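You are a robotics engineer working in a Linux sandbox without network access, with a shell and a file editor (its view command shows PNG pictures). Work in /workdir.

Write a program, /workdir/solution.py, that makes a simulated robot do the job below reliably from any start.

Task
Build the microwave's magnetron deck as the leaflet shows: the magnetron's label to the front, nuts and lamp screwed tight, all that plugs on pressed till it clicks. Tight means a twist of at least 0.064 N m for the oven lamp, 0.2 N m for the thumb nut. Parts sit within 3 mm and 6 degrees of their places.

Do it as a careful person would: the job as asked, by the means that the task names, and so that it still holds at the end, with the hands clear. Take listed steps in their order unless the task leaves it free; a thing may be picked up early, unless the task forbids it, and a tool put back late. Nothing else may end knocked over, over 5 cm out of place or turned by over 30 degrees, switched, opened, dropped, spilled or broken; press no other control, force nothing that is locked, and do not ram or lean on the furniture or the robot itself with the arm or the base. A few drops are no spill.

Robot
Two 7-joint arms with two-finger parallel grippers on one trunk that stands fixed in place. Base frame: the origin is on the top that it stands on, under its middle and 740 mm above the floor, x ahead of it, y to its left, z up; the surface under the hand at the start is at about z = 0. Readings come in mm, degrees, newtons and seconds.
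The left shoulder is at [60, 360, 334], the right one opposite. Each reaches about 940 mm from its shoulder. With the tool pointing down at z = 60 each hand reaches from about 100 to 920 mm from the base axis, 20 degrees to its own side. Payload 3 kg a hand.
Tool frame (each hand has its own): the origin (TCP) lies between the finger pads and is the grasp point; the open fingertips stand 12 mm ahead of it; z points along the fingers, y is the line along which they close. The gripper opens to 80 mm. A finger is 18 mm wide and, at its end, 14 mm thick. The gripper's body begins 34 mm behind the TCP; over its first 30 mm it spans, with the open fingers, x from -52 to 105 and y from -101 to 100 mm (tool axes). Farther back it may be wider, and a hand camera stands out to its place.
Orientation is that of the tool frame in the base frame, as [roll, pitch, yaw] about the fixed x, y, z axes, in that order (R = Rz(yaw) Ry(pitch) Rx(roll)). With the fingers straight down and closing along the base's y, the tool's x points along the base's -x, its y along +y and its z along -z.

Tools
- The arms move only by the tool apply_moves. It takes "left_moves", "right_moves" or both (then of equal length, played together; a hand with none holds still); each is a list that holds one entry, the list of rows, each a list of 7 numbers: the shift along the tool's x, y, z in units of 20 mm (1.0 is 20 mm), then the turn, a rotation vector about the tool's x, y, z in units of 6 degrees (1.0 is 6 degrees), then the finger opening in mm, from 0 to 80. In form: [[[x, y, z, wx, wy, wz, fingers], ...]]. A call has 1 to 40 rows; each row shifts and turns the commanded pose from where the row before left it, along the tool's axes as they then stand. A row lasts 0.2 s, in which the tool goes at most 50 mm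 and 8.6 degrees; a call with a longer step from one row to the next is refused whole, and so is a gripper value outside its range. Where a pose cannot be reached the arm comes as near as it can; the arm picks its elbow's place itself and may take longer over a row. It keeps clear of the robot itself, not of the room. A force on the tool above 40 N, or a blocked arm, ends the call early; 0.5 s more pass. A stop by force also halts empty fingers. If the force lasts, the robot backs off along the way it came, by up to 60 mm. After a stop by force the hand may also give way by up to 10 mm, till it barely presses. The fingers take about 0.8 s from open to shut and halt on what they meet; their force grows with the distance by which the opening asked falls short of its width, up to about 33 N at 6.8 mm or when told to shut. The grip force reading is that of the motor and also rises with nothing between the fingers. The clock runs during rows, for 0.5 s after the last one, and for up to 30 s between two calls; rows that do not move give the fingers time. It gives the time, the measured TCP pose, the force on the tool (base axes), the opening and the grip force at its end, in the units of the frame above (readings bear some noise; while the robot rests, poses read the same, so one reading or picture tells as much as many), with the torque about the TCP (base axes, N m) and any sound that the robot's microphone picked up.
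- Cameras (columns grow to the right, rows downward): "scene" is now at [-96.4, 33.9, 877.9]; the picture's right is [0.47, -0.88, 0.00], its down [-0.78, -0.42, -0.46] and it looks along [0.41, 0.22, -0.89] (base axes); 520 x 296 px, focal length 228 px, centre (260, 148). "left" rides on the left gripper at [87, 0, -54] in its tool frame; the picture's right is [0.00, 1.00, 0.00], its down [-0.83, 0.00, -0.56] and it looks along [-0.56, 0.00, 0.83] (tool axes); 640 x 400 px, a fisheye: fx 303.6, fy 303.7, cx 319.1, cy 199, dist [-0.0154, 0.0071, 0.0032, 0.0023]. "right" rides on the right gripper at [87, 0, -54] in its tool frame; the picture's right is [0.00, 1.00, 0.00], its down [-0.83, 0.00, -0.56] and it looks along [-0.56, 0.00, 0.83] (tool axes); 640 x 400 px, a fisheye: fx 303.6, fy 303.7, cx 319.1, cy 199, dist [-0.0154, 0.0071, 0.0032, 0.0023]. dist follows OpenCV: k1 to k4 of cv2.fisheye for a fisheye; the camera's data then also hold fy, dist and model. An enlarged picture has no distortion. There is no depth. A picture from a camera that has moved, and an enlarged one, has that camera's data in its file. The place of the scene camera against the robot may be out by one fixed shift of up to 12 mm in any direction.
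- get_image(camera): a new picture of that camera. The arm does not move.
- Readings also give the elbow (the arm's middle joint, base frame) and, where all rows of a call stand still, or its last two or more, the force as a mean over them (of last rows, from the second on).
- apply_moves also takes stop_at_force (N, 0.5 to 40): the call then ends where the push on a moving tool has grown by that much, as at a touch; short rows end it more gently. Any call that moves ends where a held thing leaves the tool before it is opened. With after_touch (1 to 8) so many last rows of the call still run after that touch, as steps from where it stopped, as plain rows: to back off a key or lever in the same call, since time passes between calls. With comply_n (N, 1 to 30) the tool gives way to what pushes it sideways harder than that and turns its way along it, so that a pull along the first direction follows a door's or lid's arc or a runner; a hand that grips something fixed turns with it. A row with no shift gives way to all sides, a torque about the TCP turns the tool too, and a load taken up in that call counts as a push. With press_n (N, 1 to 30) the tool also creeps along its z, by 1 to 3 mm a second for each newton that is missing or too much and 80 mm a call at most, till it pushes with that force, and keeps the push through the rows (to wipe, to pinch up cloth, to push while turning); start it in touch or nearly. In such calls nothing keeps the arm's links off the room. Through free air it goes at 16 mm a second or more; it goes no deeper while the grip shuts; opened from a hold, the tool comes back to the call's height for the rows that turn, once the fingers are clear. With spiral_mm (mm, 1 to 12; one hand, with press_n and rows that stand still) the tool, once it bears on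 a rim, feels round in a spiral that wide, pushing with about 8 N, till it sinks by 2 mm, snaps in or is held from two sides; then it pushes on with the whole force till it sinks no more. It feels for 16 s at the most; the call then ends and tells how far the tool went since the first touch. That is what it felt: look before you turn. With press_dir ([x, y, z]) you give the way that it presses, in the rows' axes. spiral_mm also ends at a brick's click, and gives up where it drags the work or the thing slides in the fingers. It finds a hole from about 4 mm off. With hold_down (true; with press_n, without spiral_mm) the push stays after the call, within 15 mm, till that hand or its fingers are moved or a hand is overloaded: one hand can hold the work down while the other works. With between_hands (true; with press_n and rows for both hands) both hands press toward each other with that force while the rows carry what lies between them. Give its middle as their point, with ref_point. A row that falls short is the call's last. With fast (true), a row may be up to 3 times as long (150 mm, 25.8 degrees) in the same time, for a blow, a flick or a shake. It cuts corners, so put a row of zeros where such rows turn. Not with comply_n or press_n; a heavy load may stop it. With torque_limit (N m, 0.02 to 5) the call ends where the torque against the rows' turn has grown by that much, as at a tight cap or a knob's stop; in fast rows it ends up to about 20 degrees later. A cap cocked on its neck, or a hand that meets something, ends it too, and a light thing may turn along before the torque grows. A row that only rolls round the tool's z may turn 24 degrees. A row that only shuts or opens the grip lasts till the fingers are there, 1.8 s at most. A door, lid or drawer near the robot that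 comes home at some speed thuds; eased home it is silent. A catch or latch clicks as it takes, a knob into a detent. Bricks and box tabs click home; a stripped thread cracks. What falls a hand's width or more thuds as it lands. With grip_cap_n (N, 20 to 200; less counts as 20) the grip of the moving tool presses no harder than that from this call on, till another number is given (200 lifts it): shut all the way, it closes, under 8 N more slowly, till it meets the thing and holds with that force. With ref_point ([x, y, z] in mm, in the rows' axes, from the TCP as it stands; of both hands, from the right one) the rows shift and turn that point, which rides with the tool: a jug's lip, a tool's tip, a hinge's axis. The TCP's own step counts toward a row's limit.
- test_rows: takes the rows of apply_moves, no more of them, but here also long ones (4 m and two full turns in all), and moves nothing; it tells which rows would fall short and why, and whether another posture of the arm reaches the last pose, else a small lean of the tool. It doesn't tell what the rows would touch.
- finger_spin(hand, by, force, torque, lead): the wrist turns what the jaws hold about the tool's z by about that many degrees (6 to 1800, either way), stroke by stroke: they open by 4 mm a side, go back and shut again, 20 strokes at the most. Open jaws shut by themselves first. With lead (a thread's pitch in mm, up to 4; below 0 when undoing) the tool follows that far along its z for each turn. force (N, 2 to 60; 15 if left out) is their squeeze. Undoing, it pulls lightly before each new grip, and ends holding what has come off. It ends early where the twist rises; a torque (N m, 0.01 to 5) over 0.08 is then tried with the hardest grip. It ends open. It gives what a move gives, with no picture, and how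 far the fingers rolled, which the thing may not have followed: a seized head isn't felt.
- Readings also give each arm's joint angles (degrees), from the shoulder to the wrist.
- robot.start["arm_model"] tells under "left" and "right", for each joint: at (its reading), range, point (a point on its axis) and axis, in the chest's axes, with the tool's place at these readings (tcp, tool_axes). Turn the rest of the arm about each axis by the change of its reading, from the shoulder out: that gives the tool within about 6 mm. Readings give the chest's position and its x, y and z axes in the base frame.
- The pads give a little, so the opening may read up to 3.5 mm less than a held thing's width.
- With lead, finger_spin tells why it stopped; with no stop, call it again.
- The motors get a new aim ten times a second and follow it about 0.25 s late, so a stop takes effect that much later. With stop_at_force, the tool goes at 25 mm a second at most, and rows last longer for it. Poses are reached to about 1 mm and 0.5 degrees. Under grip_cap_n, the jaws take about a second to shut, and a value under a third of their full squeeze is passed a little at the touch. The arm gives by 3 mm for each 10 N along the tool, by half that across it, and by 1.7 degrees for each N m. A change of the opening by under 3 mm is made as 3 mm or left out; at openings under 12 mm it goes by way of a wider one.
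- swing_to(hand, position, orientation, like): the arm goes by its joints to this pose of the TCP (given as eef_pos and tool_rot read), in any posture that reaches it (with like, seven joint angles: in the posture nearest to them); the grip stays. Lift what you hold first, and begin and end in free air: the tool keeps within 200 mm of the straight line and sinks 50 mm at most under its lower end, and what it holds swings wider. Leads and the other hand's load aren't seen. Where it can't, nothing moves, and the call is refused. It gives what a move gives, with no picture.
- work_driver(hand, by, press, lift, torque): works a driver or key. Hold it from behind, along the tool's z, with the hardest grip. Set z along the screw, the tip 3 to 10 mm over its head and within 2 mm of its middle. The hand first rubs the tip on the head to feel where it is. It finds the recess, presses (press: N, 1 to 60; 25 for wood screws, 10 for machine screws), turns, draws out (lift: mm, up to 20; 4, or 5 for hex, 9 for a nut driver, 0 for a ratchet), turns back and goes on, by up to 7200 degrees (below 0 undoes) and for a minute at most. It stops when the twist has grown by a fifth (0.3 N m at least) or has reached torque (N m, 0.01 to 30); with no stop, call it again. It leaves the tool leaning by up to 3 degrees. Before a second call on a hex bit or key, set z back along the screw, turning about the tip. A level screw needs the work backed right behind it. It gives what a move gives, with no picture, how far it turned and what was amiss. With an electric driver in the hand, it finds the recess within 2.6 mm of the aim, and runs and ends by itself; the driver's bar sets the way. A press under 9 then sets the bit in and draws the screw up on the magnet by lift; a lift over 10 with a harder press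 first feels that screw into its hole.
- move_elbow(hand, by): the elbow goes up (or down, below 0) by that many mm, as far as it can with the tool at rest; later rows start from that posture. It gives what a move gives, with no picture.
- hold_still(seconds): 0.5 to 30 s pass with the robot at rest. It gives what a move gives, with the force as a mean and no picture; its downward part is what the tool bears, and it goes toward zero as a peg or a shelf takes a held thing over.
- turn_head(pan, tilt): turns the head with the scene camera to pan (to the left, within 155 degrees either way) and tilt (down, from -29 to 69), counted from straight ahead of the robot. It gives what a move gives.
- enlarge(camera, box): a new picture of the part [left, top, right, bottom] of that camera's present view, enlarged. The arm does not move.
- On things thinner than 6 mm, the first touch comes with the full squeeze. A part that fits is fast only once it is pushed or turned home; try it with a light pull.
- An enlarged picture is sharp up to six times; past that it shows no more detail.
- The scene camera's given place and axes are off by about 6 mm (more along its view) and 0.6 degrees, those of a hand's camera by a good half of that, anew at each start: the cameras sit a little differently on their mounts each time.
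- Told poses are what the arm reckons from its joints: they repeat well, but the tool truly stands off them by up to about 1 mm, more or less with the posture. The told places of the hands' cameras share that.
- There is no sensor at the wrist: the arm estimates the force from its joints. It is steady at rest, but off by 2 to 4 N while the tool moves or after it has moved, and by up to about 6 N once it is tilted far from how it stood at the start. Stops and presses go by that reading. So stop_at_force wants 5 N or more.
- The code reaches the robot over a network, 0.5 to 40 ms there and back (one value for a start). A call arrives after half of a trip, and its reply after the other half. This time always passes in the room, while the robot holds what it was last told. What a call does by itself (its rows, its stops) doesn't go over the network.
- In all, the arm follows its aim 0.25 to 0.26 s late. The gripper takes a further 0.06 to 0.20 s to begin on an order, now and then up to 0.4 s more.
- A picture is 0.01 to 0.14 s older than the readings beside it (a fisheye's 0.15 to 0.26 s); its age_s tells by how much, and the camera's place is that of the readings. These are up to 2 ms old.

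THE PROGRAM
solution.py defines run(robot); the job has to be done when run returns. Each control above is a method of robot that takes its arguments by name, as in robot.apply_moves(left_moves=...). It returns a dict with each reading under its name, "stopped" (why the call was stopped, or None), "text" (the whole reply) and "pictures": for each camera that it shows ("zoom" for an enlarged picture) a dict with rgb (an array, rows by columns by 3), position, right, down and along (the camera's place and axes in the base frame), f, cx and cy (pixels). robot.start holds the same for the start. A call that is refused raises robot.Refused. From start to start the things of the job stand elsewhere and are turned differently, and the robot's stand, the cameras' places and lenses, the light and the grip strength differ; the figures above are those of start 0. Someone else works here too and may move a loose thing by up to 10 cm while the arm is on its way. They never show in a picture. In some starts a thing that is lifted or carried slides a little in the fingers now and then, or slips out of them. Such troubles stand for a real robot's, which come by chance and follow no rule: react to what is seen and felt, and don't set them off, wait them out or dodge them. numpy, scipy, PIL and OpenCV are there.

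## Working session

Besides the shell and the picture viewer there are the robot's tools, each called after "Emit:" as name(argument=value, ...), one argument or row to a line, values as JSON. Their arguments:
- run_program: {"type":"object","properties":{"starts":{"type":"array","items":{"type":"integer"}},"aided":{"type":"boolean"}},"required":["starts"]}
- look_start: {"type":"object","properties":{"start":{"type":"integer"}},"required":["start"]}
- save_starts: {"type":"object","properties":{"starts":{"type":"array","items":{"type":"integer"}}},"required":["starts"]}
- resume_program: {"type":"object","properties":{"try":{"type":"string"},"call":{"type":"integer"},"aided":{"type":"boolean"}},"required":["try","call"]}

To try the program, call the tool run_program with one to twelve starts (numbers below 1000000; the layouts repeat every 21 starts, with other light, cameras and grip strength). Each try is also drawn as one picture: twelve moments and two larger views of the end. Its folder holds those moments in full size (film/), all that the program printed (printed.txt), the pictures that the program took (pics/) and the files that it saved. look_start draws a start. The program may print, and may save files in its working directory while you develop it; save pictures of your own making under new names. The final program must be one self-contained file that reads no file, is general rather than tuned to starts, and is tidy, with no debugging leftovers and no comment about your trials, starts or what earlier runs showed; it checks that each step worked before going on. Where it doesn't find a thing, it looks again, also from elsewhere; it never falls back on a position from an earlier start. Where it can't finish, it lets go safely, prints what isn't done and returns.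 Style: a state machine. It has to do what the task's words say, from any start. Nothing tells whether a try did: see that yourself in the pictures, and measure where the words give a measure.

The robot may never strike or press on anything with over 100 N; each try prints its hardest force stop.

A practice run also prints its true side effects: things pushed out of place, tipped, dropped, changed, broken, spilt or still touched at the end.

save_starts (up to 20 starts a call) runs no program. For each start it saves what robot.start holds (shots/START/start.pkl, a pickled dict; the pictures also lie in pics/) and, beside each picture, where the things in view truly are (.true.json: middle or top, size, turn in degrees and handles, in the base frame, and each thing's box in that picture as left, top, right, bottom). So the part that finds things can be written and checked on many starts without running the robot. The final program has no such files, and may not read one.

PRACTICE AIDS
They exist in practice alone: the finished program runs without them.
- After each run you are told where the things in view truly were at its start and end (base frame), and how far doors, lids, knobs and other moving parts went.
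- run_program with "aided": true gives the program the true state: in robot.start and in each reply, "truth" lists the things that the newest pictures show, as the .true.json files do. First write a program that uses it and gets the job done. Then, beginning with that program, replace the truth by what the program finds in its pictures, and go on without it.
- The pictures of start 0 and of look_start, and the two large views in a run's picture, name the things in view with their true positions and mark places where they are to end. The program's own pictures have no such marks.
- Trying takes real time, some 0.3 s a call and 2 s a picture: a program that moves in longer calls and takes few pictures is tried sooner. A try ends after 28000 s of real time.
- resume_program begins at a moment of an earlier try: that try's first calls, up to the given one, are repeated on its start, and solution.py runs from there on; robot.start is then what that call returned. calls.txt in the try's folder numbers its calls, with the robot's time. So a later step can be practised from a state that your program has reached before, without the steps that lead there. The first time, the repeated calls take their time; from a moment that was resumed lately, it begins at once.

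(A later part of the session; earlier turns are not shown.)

```bash
cd /workdir/runs; for s in 53 57 59; do echo == $s; awk '/^[a-z_]+ [0-9-]+ /{on=($2==16)} on' 029_start$s/log.txt | cut -c1-210 | awk '/SETBACK/{f=1} f' | head -36; done; for s in 31 35 39 44 45 49; do echo == $s; awk '/^[a-z_]+ [0-9-]+ /{on=($2==16 && ($1=="insert"||$1=="press"))} on' 029_start$s/log.txt | grep -v '^insert\|^press' | cut -c1-200 | head -8; done
```

```text
== 53
SETBACK the boot does not go in
recover 16 boot t=2392.60 real 4543 cpu 266
replan 16 boot t=2393.90 real 4545 cpu 266
set_down 16 boot t=2393.90 real 4546 cpu 267
  [v182]  in hand 0.67 (0.67, next 0.49) [0.4 0.4 0. ] [0.1 0.1 0. ]study 16 boot t=2408.20 real 4563 cpu 267
  [v183]  [v184]  study 0.67 [3.5 0.7] [ 533. -479.    8.] [-0.  0.  1.]
  TRUE [ 532. -480.   10.] yaw 45.0 tilt 0 mine [ 0.6  0.8 -0.6] yaw 45
plan 16 boot t=2420.60 real 4584 cpu 272
  plan 5.7 right lean 18 width 20 direct True open 34 34 way 2 2
pick 16 boot t=2420.60 real 4586 cpu 272
  [v185]  part 0.72 share 1.00 [-0.  -1.3 -1.1] [1.7 0.5]
  [v186]  part 0.72 share 1.00 [ 0.1 -0.2  0.1] [0.3 0.2]
  gripped 19.6 of 20.0 [0.3 0.5]
carry 16 boot t=2436.00 real 4600 cpu 272
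  REFUSED apply_moves the part slipped out of the fingers
  TRUE [ 532. -480.   10.] yaw 45.0 tilt 0 mine [ 1.1  0.8 -0.9] yaw 46
  at [ 534.  -478.2   65.3] [-2.5  1.2 -0.7]
SETBACK the part slipped out of the fingers
recover 16 boot t=2436.00 real 4603 cpu 272
study 16 boot t=2436.00 real 4603 cpu 272
  [v187]  [v188]  study 0.58 [10.8 90.6] [ 537. -473.   17.] [-1.  0. -0.]
  TRUE [ 537. -473.   18.] yaw -158.0 tilt 90 mine [-0.4 -0.1 -0. ] yaw 29
plan 16 boot t=2450.10 real 4620 cpu 276
  plan 9.1 right lean -39 width 20 direct True open 34 34 way 2 2
pick 16 boot t=2450.10 real 4621 cpu 277
  [v189]  part 0.60 share 1.00 [-0.   1.7 -0.4] [1.7 0.9]
  [v190]  part 0.64 share 1.00 [-0.   0.1  0.2] [0.2 0.3]
  gripped 19.6 of 20.0 [0.9 0.2]
carry 16 boot t=2468.70 real 4642 cpu 278
  [v191]  in hand 0.40 (0.40, next 0.31) [-0.7  0.2 -0.2] [0.3 6.4 0.7]  base 0.52 0.52 w85 [-0.  -0.3  0.4] [ 0.05  0.01 -1.01]
insert 16 boot t=2482.90 real 4664 cpu 278
  [v192]  in hand 0.66 (0.66, next 0.48) [-0.5 -0.2 -0.8] [ 0.  -5.4 -0.6]  base 0.50 0.50 w148 [-0.1 -0.2  0.5] [ 0.03  0.02 -0.94]
  off [ 0.3  0.6 13.8] [ 0.1  0.4 -0.3]  down to 9.6 [-0.8  0.9  2. ]
  straight to 9.6 [0.6 1.  9.6] [-0.9 -0.1 11.8]
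retry 16 boot t=2488.70 real 4676 cpu 279
insert 16 boot t=2489.80 real 4678 cpu 279
== 57
SETBACK the boot does not go in
recover 16 boot t=2571.00 real 4737 cpu 324
replan 16 boot t=2572.30 real 4738 cpu 324
set_down 16 boot t=2572.30 real 4745 cpu 326
  [v182]  in hand 0.53 (0.52, next 0.53) [-0.7 -0.2 -0.4] [-0.   2.1  0.2]study 16 boot t=2591.50 real 4765 cpu 326
  [v183]  [v184]  study 0.65 [ 2.5 90.6] [ 512. -381.    9.] [ 0.   -0.01  1.  ]
plan 16 boot t=2603.80 real 4779 cpu 330
  plan 3.4 right lean 0 width 20 direct True open 34 34 way 2 2
pick 16 boot t=2603.80 real 4780 cpu 331
  [v185]  part 0.75 share 1.00 [ 0.4 -0.7 -0.7] [1.1 0.5]
  [v186]  part 0.79 share 1.00 [0.4 0.2 0.2] [0.4 0.2]
  gripped 19.5 of 20.0 [0.7 0.4]
carry 16 boot t=2617.80 real 4793 cpu 331
  [v187]  in hand 0.66 (0.66, next 0.36) [-0.4 -0.5 -0.1] [-0.4  0.  -0.8]  base 0.36 0.47 w150 [ 1.3 -1.2 -0.6] [-0.   -0.27 -0.8 ]
insert 16 boot t=2624.80 real 4805 cpu 331
  [v188]  in hand 0.71 (0.71, next 0.52) [ 0.1 -0.3  0.1] [-0.1 -0.7  0.2]  base 0.41 0.46 w210 [ 1.4 -1.4 -0.3] [-0.04 -0.24 -0.69]
  off [ 0.2  0.6 12.8] [-0.3 -0.  -0.2]  down to 2.1 [-0.5 -0.8  1. ]
press 16 boot t=2630.40 real 4817 cpu 332
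  pressed to 0.8 [-3.4 -2.8 19.3] True
check 16 boot t=2635.50 real 4827 cpu 332
  [v189]  [v190]  check 0.64 share 1.00  base 0.26 0.40 w160 [ 2.7  0.  -0.1] [-0.03  0.05  0.79]
  verdict [ 1.7 -0.7  0.7] [-0.4 -1.1 -1.1] True
settle 16 boot t=2639.20 real 4833 cpu 332
== 59
SETBACK the boot does not go in
recover 16 boot t=2589.70 real 5172 cpu 479
replan 16 boot t=2591.00 real 5174 cpu 479
set_down 16 boot t=2591.00 real 5176 cpu 480
  [v196]  in hand 0.74 (0.74, next 0.56) [ 0.4 -0.7  0.2] [ 0.   1.  -0.1]study 16 boot t=2607.10 real 5201 cpu 480
  [v197]  [v198]  study 0.71 [0.5 1. ] [ 490. -260.    9.] [ 0.   -0.02  1.  ]
plan 16 boot t=2622.00 real 5223 cpu 485
  plan 2.7 right lean 0 width 20 direct True open 34 34 way 2 2
pick 16 boot t=2622.00 real 5223 cpu 485
  [v199]  part 0.73 share 1.00 [ 0.1  0.3 -0.2] [0.4 0.5]
  [v200]  part 0.76 share 1.00 [ 0.3 -0.1  0.2] [0.4 0.2]
  gripped 19.4 of 20.0 [0.5 0.3]
carry 16 boot t=2637.20 real 5243 cpu 485
  [v201]  in hand 0.61 (0.61, next 0.31) [ 0.5  0.8 -0.2] [ 0.  -0.1  1.7]  base 0.46 0.49 w112 [-1.1 -1.6 -0.5] [ 0.06 -0.15 -0.19]
insert 16 boot t=2644.80 real 5257 cpu 486
  [v202]  in hand 0.70 (0.70, next 0.51) [ 0.  -0.  -0.2] [-0.   0.  -0.7]  base 0.40 0.44 w174 [-0.9 -0.7 -1. ] [-0.11 -0.17 -0.31]
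  off [ 0.2 -0.5 12.9] [-0.1 -0.4  0. ]  down to 11.5 [ 0.2 -3.  -0.5]
  straight to 11.4 [ 0.2  0.3 11.4] [-3.2 -6.9 11.8]
retry 16 boot t=2650.20 real 5273 cpu 486
insert 16 boot t=2651.20 real 5277 cpu 486
  [v203]  in hand 0.71 (0.71, next 0.52) [-0.3  0.2 -0.5] [ 0.   0.2 -0.2]  base 0.35 0.40 w225 [-1.2 -2.6  0.6] [-0.05 -0.08 -0.16]
  off [-1.  -0.9 12.1] [-0.1  0.1  0.1]  down to 2.7 [ 0.3 -2.4  0.1]
press 16 boot t=2656.60 real 5302 cpu 486
  pressed to 1.5 [-4.4 -8.6 20.1] True
check 16 boot t=2661.50 real 5322 cpu 486
  [v204]  [v205]  check 0.68 share 1.00  base 0.35 0.45 w126 [-1.5 -1.4  0.3] [-0.04 -0.12  0.5 ]
  verdict [ 0.4 -0.3  1.3] [-0.1 -0.7 -0. ] True
settle 16 boot t=2664.90 real 5332 cpu 487
== 31
  [v202]  in hand 0.71 (0.71, next 0.53) [-0.8  0.2 -0.5] [ 1.   4.5 -0.2]  base 0.37 0.51 w174 [-1.3  0.1  0.7] [-0.04  0.18  0.02]
  off [ 0.3 -0.2 12.7] [-0.2  0.1 -0. ]  down to 9.7 [0.1 0.  3.1]
  straight to 9.6 [-0.1  0.6  9.6] [-0.1 -1.6  9.6]
  [v203]  in hand 0.69 (0.69, next 0.51) [0.  0.4 0.1] [0.1 0.1 0.3]  base 0.34 0.51 w231 [-1.4  0.   0.8] [-0.06  0.19  0.07]
  off [-0.  -0.5 12.9] [ 0.2 -0.1 -0.4]  down to 2.0 [ 0.  -0.7  3.3]
  pressed to 0.7 [-2.9 -4.8 20.2] True
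== 35
  [v203]  in hand 0.72 (0.72, next 0.53) [-0.1  0.1  0. ] [ 0.1 -0.3 -0.8]  base 0.45 0.41 w161 [-0.8  1.7 -1.1] [-0.02 -0.1   0.07]
  off [-0.7  0.5 13. ] [0.2 0.1 0.1]  down to 10.8 [-2.4 -0.1  0. ]
  straight to 11.0 [ 0.8  1.4 11. ] [-2.4 -2.6 12.5]
  [v204]  in hand 0.71 (0.71, next 0.52) [-0.1  0.2  0.5] [ 0.   0.  -0.1]  base 0.47 0.43 w206 [-0.9  1.8 -0.1] [ 0.01 -0.07  0.37]
  off [-0.1 -0.3 12.8] [-0.4 -0.3 -0.3]  down to 9.5 [-1.3 -1.   1.3]
  straight to 9.3 [0.7 0.5 9.3] [-3.5 -1.4 14.1]
  [v205]  in hand 0.74 (0.74, next 0.54) [ 0.2  0.1 -0.5] [-0.4 -0.2 -0.8]  base 0.45 0.44 w254 [-0.8  1.8  0.1] [ 0.   -0.08  0.39]
  off [-0.  -0.3 13.2] [0.  0.  0.1]  down to 9.8 [-2.5  0.3  1. ]
== 39
  [v210]  in hand 0.77 (0.77, next 0.58) [0.6 0.1 0.1] [-0.   0.2  0.2]  base 0.50 0.50 w176 [-0.3  0.8  0.5] [0.02 0.03 0.08]
  off [-0.   0.6 12.8] [-0.   0.3 -0. ]  down to 1.7 [1.8 0.6 2.8]
  pressed to 0.8 [-2.7 -4.2 19.6] True
== 44
  [v194]  in hand 0.79 (0.79, next 0.59) [-0.3  0.1 -0. ] [-0.1  0.1 -0.1]  base 0.50 0.50 w207 [-0.3 -1.7  0.4] [-0.11  0.18 -0.34]
  off [-0.1 -0.5 13.1] [ 0.1 -0.1  0.2]  down to 2.0 [0.  2.6 1.5]
  pressed to 0.5 [-1.2  8.6 18.1] True
== 45
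  [v188]  in hand 0.77 (0.77, next 0.58) [-0.1  0.1 -0.1] [ 0.  -0.1 -0.1]  base 0.53 0.53 w162 [ 1.4  1.2 -0. ] [0.07 0.04 0.26]
  off [-0.   0.2 13.2] [-0.1  0.   0.3]  down to 9.9 [-0.7 -1.   1.9]
  straight to 9.8 [ 0.6 -0.3  9.8] [-3.1  1.8 11.7]
  [v189]  in hand 0.75 (0.75, next 0.56) [-0.2  0.2  0. ] [0.1 0.2 0.1]  base 0.51 0.54 w213 [1.4 0.9 0. ] [0.21 0.08 0.19]
  off [-0.1 -0.7 13.4] [0.  0.1 0.3]  down to 9.9 [-0.8  1.   2.6]
  straight to 9.8 [ 0.5 -0.6  9.8] [-3.4  3.3 15.5]
  [v190]  in hand 0.75 (0.75, next 0.56) [ 0.2 -0.   0. ] [-0.1 -0.1 -0.1]  base 0.48 0.53 w264 [1.4 0.6 0. ] [-0.01 -0.01 -0.12]
  off [-0.7  0.2 13.5] [-0.1 -0.1 -0.2]  down to 9.9 [-1.1 -0.3  1.7]
== 49
  [v189]  in hand 0.68 (0.68, next 0.50) [ 0.1  0.1 -0.2] [ 0.1  0.3 -0.4]  base 0.43 0.43 w180 [-0.9  0.6 -0.5] [-0.04 -0.1  -0.36]
  off [ 0.2 -0.3 13.4] [0.2 0.1 0.2]  down to 11.0 [ 1.1 -0.2  0.4]
  straight to 10.7 [ 1.1  0.4 10.7] [-1.3 -2.6 14.1]
  [v190]  in hand 0.70 (0.70, next 0.52) [-0.1  0.2 -0. ] [ 0.   0.2 -0.1]  base 0.37 0.40 w224 [-0.9  1.6  0.3] [ 0.    0.03 -0.22]
  off [ 0.1  0.1 12.4] [-0.1  0.2 -0.2]  down to 2.2 [ 0.8 -0.8  0. ]
  pressed to 1.2 [-2.6 -3.5 21.5] True
```

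```bash
cd /workdir/runs; awk '/^[a-z_]+ [0-9-]+ /{on=($2==13)} on' 029_start31/log.txt | cut -c1-190 | head -34; t=$(grep -m1 '^insert 13' 029_start31/log.txt | sed 's/.*t=\([0-9]*\).*/\1/'); awk -v t=$t '$1>t && $1<t+22' 029_start31/texts.txt | cut -c1-260
```

```text
study 13 relay t=2111.50 real 3960 cpu 277
  [v156]  [v157]  study 0.51 [1.1 2.1] [ 484. -212.   18.] [-0.03 -0.02  1.  ]
    next to fuse tray 0.69 0.13 [-0.4  0.1 -0.5]
  TRUE [ 486. -209.   22.] yaw -67.0 tilt 90 mine [-2.4 -2.5 -1.8] yaw 23
plan 13 relay t=2126.60 real 3978 cpu 282
  plan 1.9 right lean 0 width 28 direct True open 42 42 way 2 2
pick 13 relay t=2126.60 real 3979 cpu 282
  [v158]  part 0.37 share 1.00 [-2.3 -1.  -0.2] [2.6 1.2]
  [v159]  part 0.60 share 1.00 [-4.2 -0.5  1.2] [4.4 0.9]
  gripped 29.6 of 28.0 [0.8 0.4]
carry 13 relay t=2151.70 real 4002 cpu 283
  [v160]  in hand 0.33 (0.33, next 0.21) [-0.5  0.9  0.3] [ 0.2 -1.3  1.7]  base 0.70 0.70 w434 [-0.7 -0.1  0.6] [-0.03 -0.14  0.02]
insert 13 relay t=2159.50 real 4015 cpu 284
  [v161]  in hand 0.47 (0.47, next 0.30) [0.1 0.6 0.8] [ 0.1  3.2 -1.2]  base 0.66 0.66 w538 [-0.8 -0.2  0.7] [-0.03 -0.15  0.02]
  off [ 0.3 -0.1 10.5] [-0.3  0.4 -0. ]  down to 0.5 [0.2 0.5 1.7]
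press 13 relay t=2164.50 real 4024 cpu 285
  pressed to -0.6 [-3.8 -0.9 18.6] False
  pressed to -1.0 [-5.5 -2.2 29.3] False
retry 13 relay t=2168.70 real 4036 cpu 285
insert 13 relay t=2169.50 real 4037 cpu 285
  [v162]  in hand 0.51 (0.51, next 0.35) [0.2 0.  0.1] [-0.3  0.7 -0.3]  base 0.66 0.66 w574 [-0.9 -0.1  0.7] [-0.03 -0.16  0.02]
  off [ 0.4  0.  10.6] [-0.1 -0.1 -0.2]  down to 0.3 [ 0.6 -0.5  1.4]
press 13 relay t=2174.90 real 4050 cpu 286
  pressed to -1.3 [-2.  -4.2 17.9] False
  pressed to -1.5 [-1.4 -6.7 29. ] False
retry 13 relay t=2179.10 real 4061 cpu 286
insert 13 relay t=2179.90 real 4063 cpu 286
  [v163]  in hand 0.52 (0.52, next 0.33) [ 0.2 -0.  -0.6] [-0.2  0.7 -0. ]  base 0.65 0.65 w606 [-1.  -0.1  0.7] [-0.03 -0.16  0.02]
  off [ 0.1 -0.4 11.5] [-0.3  0.2  0.3]  down to 0.0 [-0.5 -0.3  1.9]
press 13 relay t=2185.60 real 4075 cpu 287
  pressed to -1.6 [-3.7 -1.2 17.8] False
  pressed to -1.6 [-5.9 -4.2 29.9] False
retry 13 relay t=2189.80 real 4088 cpu 287
insert 13 relay t=2190.60 real 4090 cpu 287
2159.50 apply_moves {'stop_at_force': 10} | 
2160.50 hold_still {'seconds': 0.5} | 
2160.50 enlarge {'camera': 'right', 'box': [200, 175, 420, 395]} | 2.33 times; it has an f, cx and cy of its own
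2160.50 test_rows {} | every row is in reach
2160.50 test_rows {} | every row is in reach
2162.20 apply_moves {'stop_at_force': 10} | 
2164.50 apply_moves {'stop_at_force': 8.0} | 
2166.60 apply_moves {'press_n': 20, 'press_dir': [0.04013179253255973, -0.0034878393293897685, 0.9991883076802569]} | 
2168.70 apply_moves {'press_n': 30, 'press_dir': [0.03664370870655627, -0.001744156192509498, 0.9993268717148583]} | 
2169.50 apply_moves {} | stops so far: 1, the hardest at 40 N / stopped in row 2 (right hand): the force on the tool passed its limit at 40 N (the readings are from after the stop); the commanded pose is now the measured one
2170.50 hold_still {'seconds': 0.5} | stops so far: 1, the hardest at 40 N
2170.50 enlarge {'camera': 'right', 'box': [216, 197, 408, 389]} | 2.74 times; it has an f, cx and cy of its own
2170.50 test_rows {} | every row is in reach
2170.50 test_rows {} | every row is in reach
2172.60 apply_moves {'stop_at_force': 10} | stops so far: 1, the hardest at 40 N
2174.90 apply_moves {'stop_at_force': 8.0} | stops so far: 1, the hardest at 40 N
2177.00 apply_moves {'press_n': 20, 'press_dir': [0.05582150499316381, 0.00348520866650881, 0.9984346813391698]} | stops so far: 1, the hardest at 40 N
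2179.10 apply_moves {'press_n': 30, 'press_dir': [0.05059294007671332, 0.0034861811375662202, 0.998713272644091]} | stops so far: 1, the hardest at 40 N
2179.90 apply_moves {} | stops so far: 2, the hardest at 40 N / stopped in row 2 (right hand): the force on the tool passed its limit at 40 N (the readings are from after the stop); the commanded pose is now the measured one
2180.90 hold_still {'seconds': 0.5} | stops so far: 2, the hardest at 40 N
2180.90 enlarge {'camera': 'right', 'box': [220, 203, 410, 393]} | 2.74 times; it has an f, cx and cy of its own
2180.90 test_rows {} | every row is in reach
2180.90 test_rows {} | every row is in reach
```

```bash
cd /workdir/runs; awk '/^[a-z_]+ [0-9-]+ /{on=($2==13)} on' 029_start31/log.txt | cut -c1-170 | tail -n +42 | head -34; cat ../dev/sv.py | head -20
```

```text
  [v165]  in hand 0.57 (0.57, next 0.40) [-0.1  0.8  0. ] [-0.1  0.5  0.2]  base 0.63 0.63 w675 [-0.9 -0.1  0.8] [-0.03 -0.16  0.02]
  off [ 0.1  0.2 10.9] [ 0.2  0.2 -0.2]  down to 0.0 [-1.1  0.1  1. ]
press 13 relay t=2208.00 real 4136 cpu 290
  pressed to -1.9 [-2.9 -4.1 19. ] False
  pressed to -1.9 [-4.8 -6.5 28.8] False
check 13 relay t=2215.20 real 4152 cpu 290
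  [v166]  [v167]  check 0.45 share 0.88  base 0.51 0.51 w322 [-0.9 -0.1  0.6] [-0.02 -0.07  0.04]
  verdict [-0.2  0.4 -1.2] [ 0.  -0.2  1.4] False
  TRUE [291.  -1.  38.] yaw -5.0 tilt 90 mine [ -2.2 -10.5  -2.7] yaw 86
  at [288.8 -11.5 119.3] [-0.1  0.   0.1]
SETBACK the relay does not sit right
recover 13 relay t=2219.10 real 4160 cpu 291
study 13 relay t=2219.10 real 4160 cpu 291
  [v168]  [v169]  study 0.80 [ 11.  119.8] [290.  -1.  38.] [-0. -1. -0.]
  base 0.65 0.65 w226 [-0.6 -0.1  0.5] [-0.08 -0.12 -0.02]
  verdict [-22.8   0.7  13.2] [-69.9  68.9 -68.7] False
  TRUE [291.  -1.  38.] yaw -5.0 tilt 90 mine [-0.5  0.1 -0.3] yaw 175
plan 13 relay t=2232.10 real 4180 cpu 297
  plan 13.4 left lean 58 width 30 direct True open 44 44 way 2 2
pick 13 relay t=2232.10 real 4183 cpu 300
  [v170]  part 0.76 share 1.00 [ 1.  -0.4  0.3] [1.1 0.2]
  [v171]  part 0.67 share 1.00 [-0.1  0.   0.4] [0.4 0.2]
  gripped 29.3 of 30.0 [0.3 0.3]
carry 13 relay t=2261.40 real 4221 cpu 300
  REFUSED swing_to swing_to was refused: it found no way there; nothing moved [-18. -64. 113. 160.  18.  -1. -96.] from [   2.  -21.   78.  144.   -6.   34. -143.] [280. 
  [v172]  in hand 0.76 (0.76, next 0.61) [0.9 0.4 0.4] [0.3 0.6 0.1]  base 0.77 0.70 w20 [ 0.7 -0.6  0.1] [-0.01 -0.    0.05]
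insert 13 relay t=2274.40 real 4266 cpu 300
  [v173]  in hand 0.75 (0.75, next 0.65) [-0.1 -0.   0. ] [-0.   0.7 -0.1]  base 0.78 0.79 w33 [ 0.6 -0.7  0.2] [-0.03 -0.01  0.08]
  off [-0.7 -0.3 10.9] [ 0.2  0.  -0.2]  down to 6.6 [1.1 2.7 3. ]
  straight to 6.0 [ 0.2 -0.1  6. ] [ 0.5  4.7 11.2]
retry 13 relay t=2280.10 real 4293 cpu 301
insert 13 relay t=2281.20 real 4298 cpu 301
  [v174]  in hand 0.75 (0.75, next 0.58) [0.1 0.  0.1] [-0.   0.4  0. ]  base 0.80 0.81 w45 [ 0.7 -0.7  0.1] [-0.02 -0.01  0.08]
  off [-0.1 -0.3 11.1] [ 0.2 -0.2 -0.3]  down to 7.9 [-0.3  1.4  3.7]
"""sv.py RUN [-s size] [-c cols] [-r] N N.. : pictures of a run with the model overlaid (-r raw)"""
import sys,glob
from harness import *
from data import overlay,mont
a=sys.argv[1:]; run=min(glob.glob('/workdir/runs/'+a.pop(0)+'*'),key=len); size,cols,raw=450,4,False; ims=[]
while a:
    x=a.pop(0)
    if x=='-s': size=int(a.pop(0))
    elif x=='-c': cols=int(a.pop(0))
    elif x=='-r': raw=not raw
    else:
        v,things=load(f'{run}/v/{x}.pkl'); things=[t for t in things if t.kind not in(UNKNOWN,WALL,MAST)]
        im=overlay(v,[] if raw else things+v.cover,None,size,others=things); cv2.putText(im,x,(4,16),0,.6,(0,255,255),2); ims.append(im)
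mont(ims,min(cols,len(ims)),size=size)
```

```bash
cd /workdir/dev; cat src/f_plan.py
```

```text
# ---------------------------------------------------------------------------
# Choosing how to hold a thing
# ---------------------------------------------------------------------------

LEANS = (0, 7, 13, 18, 24, 32, 39, 45, 51, 58, 68, 80, 90, 105, 120, 135, 150, 165, 180)
DEPTHS = (2, 5, 8, 11, 14, 17)
SLANT = 0.55
EXIT_STEPS = [((0, 0, 1), -1.0), *[((*side, up), 0.3 - 0.8 * up) for up in (1, 0) for side in ((1, 0), (0, 1), (0, -1), (-1, 0))]]
PROBES = np.array([(x, y, -34) for x in (-20, 20) for y in (-101, -50, 0, 50, 101)]
                  + [(x, y, z) for x, z in ((-52, -43), (96, -46), (76, -60)) for y in (-13, 13)], float)
PAD = np.array(list(itertools.product(np.linspace(-8, 8, 9), [0], np.linspace(-5, 12, 18))))


@dataclass(eq=False)
class Grip:
    """`tool` is the tool's pose in the thing's frame."""
    tool: np.ndarray
    width: float
    lean: float


@dataclass(eq=False)
class Stance:
    """How a hand gets at a thing: from the posture `joints` in free air to the posture `inner`.

    `way` holds the shifts of the tool from its last pose at the start, at each bend, and where the thing comes free.
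    `at` is the thing's pose, in that one of its like-looking turns to which the grip refers.
    """
    hand: Hand
    joints: np.ndarray
    way: list
    inner: np.ndarray
    opening: float
    at: np.ndarray


def leaned(kind, upright, width, cost, leans):
    """(cost, grip) for each depth and lean about the closing line at which the pads have a hold."""
    for depth, lean in itertools.product(DEPTHS, {side * degrees for degrees in leans for side in BOTH}):
        tool = upright @ turn(Y, lean) @ shift(z=-depth)
        covered = kind.shape.distance(move(tool, PAD + Y * (width / 2 - 1)), 2) < 0
        spare = min(kind.shape.distance(move(tool, PAD * 1.12 + Y * side * (width / 2 + 3)), 3).min() for side in BOTH)
        if spare > 0.6 and (covered.mean() > 0.2 or depth <= 11):
            yield cost + (depth / 8) ** 2 + abs(lean) / 25, Grip(tool, width, lean)


@cache
def grips_of(kind):
    """(cost, grip) for each way to hold a thing of this kind."""
    grips = []
    for (middle, axis, width, cost), sign in itertools.product(kind.grips, BOTH):
        endwise, toward = axis is kind.axis, -X if axis is Z else -Z
        if sign > 0 or kind.fold == 1 or endwise:
            upright = frame(middle, np.column_stack([np.cross(sign * axis, toward), sign * axis, toward]))
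            grips += leaned(kind, upright, width, cost, [0] if endwise and kind.fold == ROUND else LEANS)
    return grips


def pinches(kind, pose):
    """(cost, grip) for the ways to take a thing askew, as it lies; they only serve to get it out of a tight place."""
    points, middle, grips = move(pose, kind.shape.faces[0]), move(pose, kind.shape.centre), []
    middle[2] = max(middle[2], points[:, 2].max() - 14)
    for yaw in range(0, 360, 15):
        upright = frame(middle) @ turn(Z, yaw) @ turn(Y, 180)
        x, y, z = move(inv(upright), points).T
        across = y[(np.abs(x) < 9) & (z < 12)]
        if len(across) and np.ptp(across) < WIDE - 5:
            grips += leaned(kind, inv(pose) @ upright @ shift(y=across.min() + np.ptp(across) / 2), np.ptp(across), 0, LEANS[:12:2])
    return grips


class Site:
    """A thing in one pose, and the ways in which the hands can get at it there.

    `rise` is how far the thing must go straight up to come free; `slant` is the sine by which the pads may lean.
    A round thing is tried at every `notch` degrees. `sway` is the mm across the closing line, and the degrees about
    the thing's upright, for which the hand needs room either way. `gone` is a thing that will not be in the way.
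    """

    def __init__(self, body, thing, pose, rise, slant=0.1, notch=15, sway=None, gone=None):
        self.body, self.kind, self.rise, self.slant, self.sway = body, thing.kind, rise, slant, sway
        self.poses = pose @ self.kind.turns
        if self.kind.fold == ROUND:
            pose = level(pose, self.kind.axis)
            self.poses = np.array([pose @ side @ turn(self.kind.axis, -degrees)
                                   for side in self.kind.turns[::ROUND] for degrees in np.arange(0, 360, notch)])
        self.others = [other for other in body.things if other not in (thing, gone)]
        self.here = Thing(self.kind, pose)
        self.spot = Spot(self.others + [self.here], self.here.middle)
        self.around = Spot(self.others, self.here.middle)
        for name in ('clear_turns', 'fit', 'room', 'stance'):
            setattr(self, name, cache(getattr(self, name)))

    def clear_turns(self, grip):
        """The thing's turns in which the gripper is about level, points down, and has no corner in anything."""
        tools = self.poses @ grip.tool
        turns = np.flatnonzero((tools[:, 2, 2] < -0.1) & (np.abs(tools[:, 2, 1]) < self.slant))
        probes = PROBES @ tools[turns, :3, :3].swapaxes(1, 2) + tools[turns, None, :3, 3]
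        return turns[self.spot.distance(probes.reshape(-1, 3)).reshape(-1, len(PROBES)).min(1) > 0]

    def options(self, grip, hand):
        """(first cost, turn) for each turn in which this hand may be able to apply the grip."""
        turns = self.clear_turns(grip)
        tools = self.poses[turns] @ grip.tool
        wrists = np.linalg.norm(tools[:, :3, 3] - tools[:, :3, 2] * REACH - hand.arm.shoulder, axis=1)
        outward = unit((self.here.middle - hand.arm.shoulder) * [1, 1, 0])
        costs = 2 * (1 + tools[:, 2, 2]) + 12 * tools[:, 2, 1] ** 2 + 0.2 * (1 + tools[:, :3, 0] @ outward)
        return [(cost, index) for cost, index, wrist in zip(costs, turns, wrists) if 120 < wrist < 805]

    def swayed(self, pose):
        """The tool's poses at the ends of its sway."""
        if self.sway is None:
            return []
        across, axis = unit(np.cross(pose[:3, 1], Z)) * self.sway[0], frame(self.here.middle)
        return [motion @ pose for side in BOTH
                for motion in (frame(across * side), axis @ turn(Z, self.sway[1] * side) @ inv(axis))]

    def tightness(self, pose, opening, width):
        """The cost of the gripper's being close to things, or None if it touches them."""
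        fingers = rest = np.inf
        for each in [pose, *self.swayed(pose)]:
            fingers, rest = np.minimum((fingers, rest), self.spot.clearance(each, opening))
            if fingers < 0.8 or rest < 1.5:
                return None
        fingers = min(fingers, self.around.clearance(pose, width)[0])
        return None if fingers < 0.8 else 3 * np.exp((0.8 - fingers) / 1.5) + 4 * np.exp((1.5 - rest) / 3)

    def fit(self, grip, index):
        """The cost of this grip in this turn, and how wide the fingers can open there; or None."""
        for extra, spare in ((0, 14), (0.8, 9), (2, 5)):
            opening = min(WIDE, grip.width + spare)
            tight = self.tightness(self.poses[index] @ grip.tool, opening, grip.width)
            if tight is not None:
                return extra + tight, opening
        return None

    def room(self, grip, hand):
        return Room(self.others + [self.here], hand.arm, self.body.other(hand).arm.balls(PARKED),
                    move(inv(grip.tool), self.kind.shape.outline))

    def stance_in(self, grip, hand, index):
        """The best (cost, stance) for this grip and hand in this turn, or None."""
        if not self.fit(grip, index):
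            return None
        (tight, opening), pose, room = self.fit(grip, index), self.poses[index] @ grip.tool, self.room(grip, hand)
        postures = hand.arm.postures(pose, 4)
        costs = hand.arm.strain(postures) + np.abs(postures - hand.joints).mean(1) / 120
        ranked = np.argsort(costs)[:40]
        if not len(ranked):
            return None
        spare = room.clearance(postures[ranked], with_hand=False) - 5 - (self.sway[0] if self.sway else 0)
        costs[ranked] += (1 + len(hand.arm.shunned)) * 2 * np.exp(-np.maximum(spare, 0) / 6)
        for k in sorted(ranked[spare > 0], key=costs.__getitem__)[:9:4]:
            ends = [hand.arm.nearest(end, postures[k]) for end in self.swayed(pose)]
            found = (all(end is not None and np.abs(end - postures[k]).max() < 20 for end in ends)
                     and self.way_out(pose, opening, grip, postures[k], room))
            if found:
                return tight + costs[k] + found[0], Stance(hand, *found[1:], postures[k], opening, self.poses[index])
        return None

    def stance(self, grip, hand):
        """The best (cost, stance) for this grip and hand, or None."""
        return cheapest(self.options(grip, hand), lambda index: self.stance_in(grip, hand, index), 1.5)

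    def way_out(self, pose, opening, grip, joints, room):
        """Cost, posture in free air, and the way from there to the pose; or None. It is sought upward first."""
        free = frame(unit(Z - pose[2, 1] * pose[:3, 1]) * self.rise) @ pose
        if any(min(self.spot.clearance(blend(pose, free, share), opening)) < 0.6 for share in (0.3, 0.6, 1)):
            return None
        load = move(inv(grip.tool), self.kind.shape.outline)
        outward = unit((pose[:3, 3] - room.arm.shoulder) * [1, 1, 0])
        axes = 30 * np.array([outward, np.cross(Z, outward), Z])
        order = itertools.count()
        queue, tried = [(0.0, next(order), [(0, 0, 0), (0, 0, 0)], joints)], set()
        while queue and len(tried) < 36:
            rank, _, cells, before = heapq.heappop(queue)
            if cells[0] in tried:
                continue
            tried.add(cells[0])
            here, halfway = (frame(cell @ axes) @ free for cell in (np.array(cells[0]), np.mean(cells[:2], axis=0)))
            if cells[0] != cells[1] and any(min(*self.spot.clearance(p, opening), self.around.distance(move(p, load)).min()) < 1.5
                                            for p in (here, halfway)):
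                continue
            posture = room.arm.nearest(here, before)
            if posture is None or np.abs(posture - before).max() > 35 or room.clearance(posture, False)[0] < 3:
                continue
            if cells[0][2] and room.clearance(posture)[0] > MARGIN - 4:
                steps = np.diff(cells, axis=0)
                bends = [cell for cell, a, b in zip(cells[1:], steps, steps[1:]) if (a != b).any()]
                return (0.7 * np.abs(steps[:, :2]).sum() + 0.5 * room.arm.strain(posture), posture,
                        [frame(cell @ axes) @ free @ inv(pose) for cell in np.array([cells[0], *bends])])
            for step, price in EXIT_STEPS:
                heapq.heappush(queue, (rank + price, next(order), [tuple(np.add(cells[0], step)), *cells], posture))
        return None


def level(pose, axis):
    """A round thing's pose, turned about its axis till one of its other axes is level."""
    along = pose[:3, :3] @ axis
    sideways = unit(np.cross(Z if abs(along[2]) < 0.999 else X, along))
    return frame(pose[:3, 3], np.column_stack([along, sideways, np.cross(along, sideways)] if axis is X
                                              else [np.cross(sideways, along), sideways, along]))


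def best_grip(sites, hands, penalty=lambda grip, hand: 0, grips=None):
    """The cheapest (cost, (grip, stances)) with which one hand can hold the thing at all of the sites, or None."""
    options = []
    for (cost, grip), hand in itertools.product(grips_of(sites[0].kind) if grips is None else grips, hands):
        firsts = [min((first for first, _ in site.options(grip, hand)), default=None) for site in sites]
        if None not in firsts:
            options.append((cost + sum(firsts) + penalty(grip, hand), (grip, hand, sum(firsts))))

    def rate(option):
        grip, hand, counted = option
        found = []
        for site in sites:
            found.append(site.stance(grip, hand))
            if not found[-1]:
                return None
        return sum(cost for cost, _ in found) - counted, (grip, [stance for _, stance in found])

    return cheapest(options, rate, 2.5 * len(sites))


def best_pull(deck, home, seats, things):
    """The shift of the deck that leaves the hands most room at these seats; it stays close to `home` and off the things."""
    wires = np.vstack([move(thing.pose, thing.kind.shape.wires) for thing in things])

    def rate(pull):
        if pull.any() and min(DECK.shape.distance(move(inv(deck.pose), wires - pull * share), 3).min() for share in (0.5, 1)) < 1.5:
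            return None
        return 0, pull

    def cost(pull):
        x, y, _ = (move(deck.pose, seats) + pull - SHOULDER).T
        room = np.hypot(x, y) - np.clip(y + 30, 0, [np.inf, 0]) / 2
        return np.exp((175 - room) / 20).sum() + 0.15 * pull.any() + np.linalg.norm(pull) / 500

    pulls = [turn(Z, degrees)[:3, 0] * length for degrees in range(-90, 16, 5) for length in range(0, 43, 3)]
    return cheapest([(cost(pull), pull) for pull in pulls
                     if not pull.any() or np.linalg.norm(deck.middle + pull - home) < 43], rate)[1]


def free_places(body, thing, count=8):
    """Places on the table with much room around them, and far apart."""
    places = np.array(list(itertools.product(range(130, 620, 20), range(-800, 801, 20), [0.0])))
    room = np.min([box_distance(np.abs(move(inv(other.pose @ pose), places + [0, 0, 8])) - half)
                   for other in body.things if other is not thing for pose, half in other.kind.shape.blocks], axis=0)
    reaches = np.sort([np.linalg.norm((places - hand.arm.shoulder)[:, :2], axis=1) for hand in body.hands], axis=0)
    room -= thing.kind.shape.radius
    worth = np.where((room > 8) & body.on_table(places, 120), np.minimum(room, 110) + 50 * (reaches[1] < 680), -np.inf)
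    worth -= np.maximum(np.abs(reaches[0] - 450) - 100, 0) / 3 + np.linalg.norm(places - thing.middle, axis=1) / 20
    chosen = []
    while len(chosen) < count and np.isfinite(worth.max()):
        chosen.append(places[worth.argmax()])
        worth[np.linalg.norm(places - chosen[-1], axis=1) < 110] = -np.inf
    return chosen


def stopover(body, thing, goal, reach):
    """The cheapest plan that lays the thing down where it can be taken up again as the goal wants it, or None.

    `reach` gives the (cost, plan) by which the thing gets to a site. If there is no such place, the thing is laid on
    another side, from which there may be.
    """
    kind = thing.kind
    downs = sorted(kind.downs, key=lambda down: angle(kind.nearest(kind.resting(down), thing.pose)[2, :3], thing.pose[2, :3]))
    downs = [down for down in downs if kind.stands(down)]
    cups = [tray.pose @ LAMP_CUP for tray in body.known(LAMP_TRAY) if kind is LAMP]
    poses = [cup for cup in cups if not kind.same(cup, thing.pose, 10, 30)]
    poses += [frame(place) @ turn(Z, yaw) @ kind.resting(down) for place in free_places(body, thing)
              for yaw in body.random.permutation(np.arange(0, 360, 45)) for down in downs[:3] if yaw < kind.period(down)]
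    plans, others = [], []
    for pose in poses:
        site = Site(body, thing, pose, 20)
        there = reach(site)
        onward = there and best_grip([goal, site], body.hands)
        if there:
            same_side = angle(kind.nearest(pose, thing.pose)[2, :3], thing.pose[2, :3]) < 30
            (plans if onward else others).append((there[0] + (onward[0] if onward else 20 * same_side), there[1]))
        if len(plans) >= 3:
            break
    return min(plans or others, key=lambda plan: plan[0], default=None)
```

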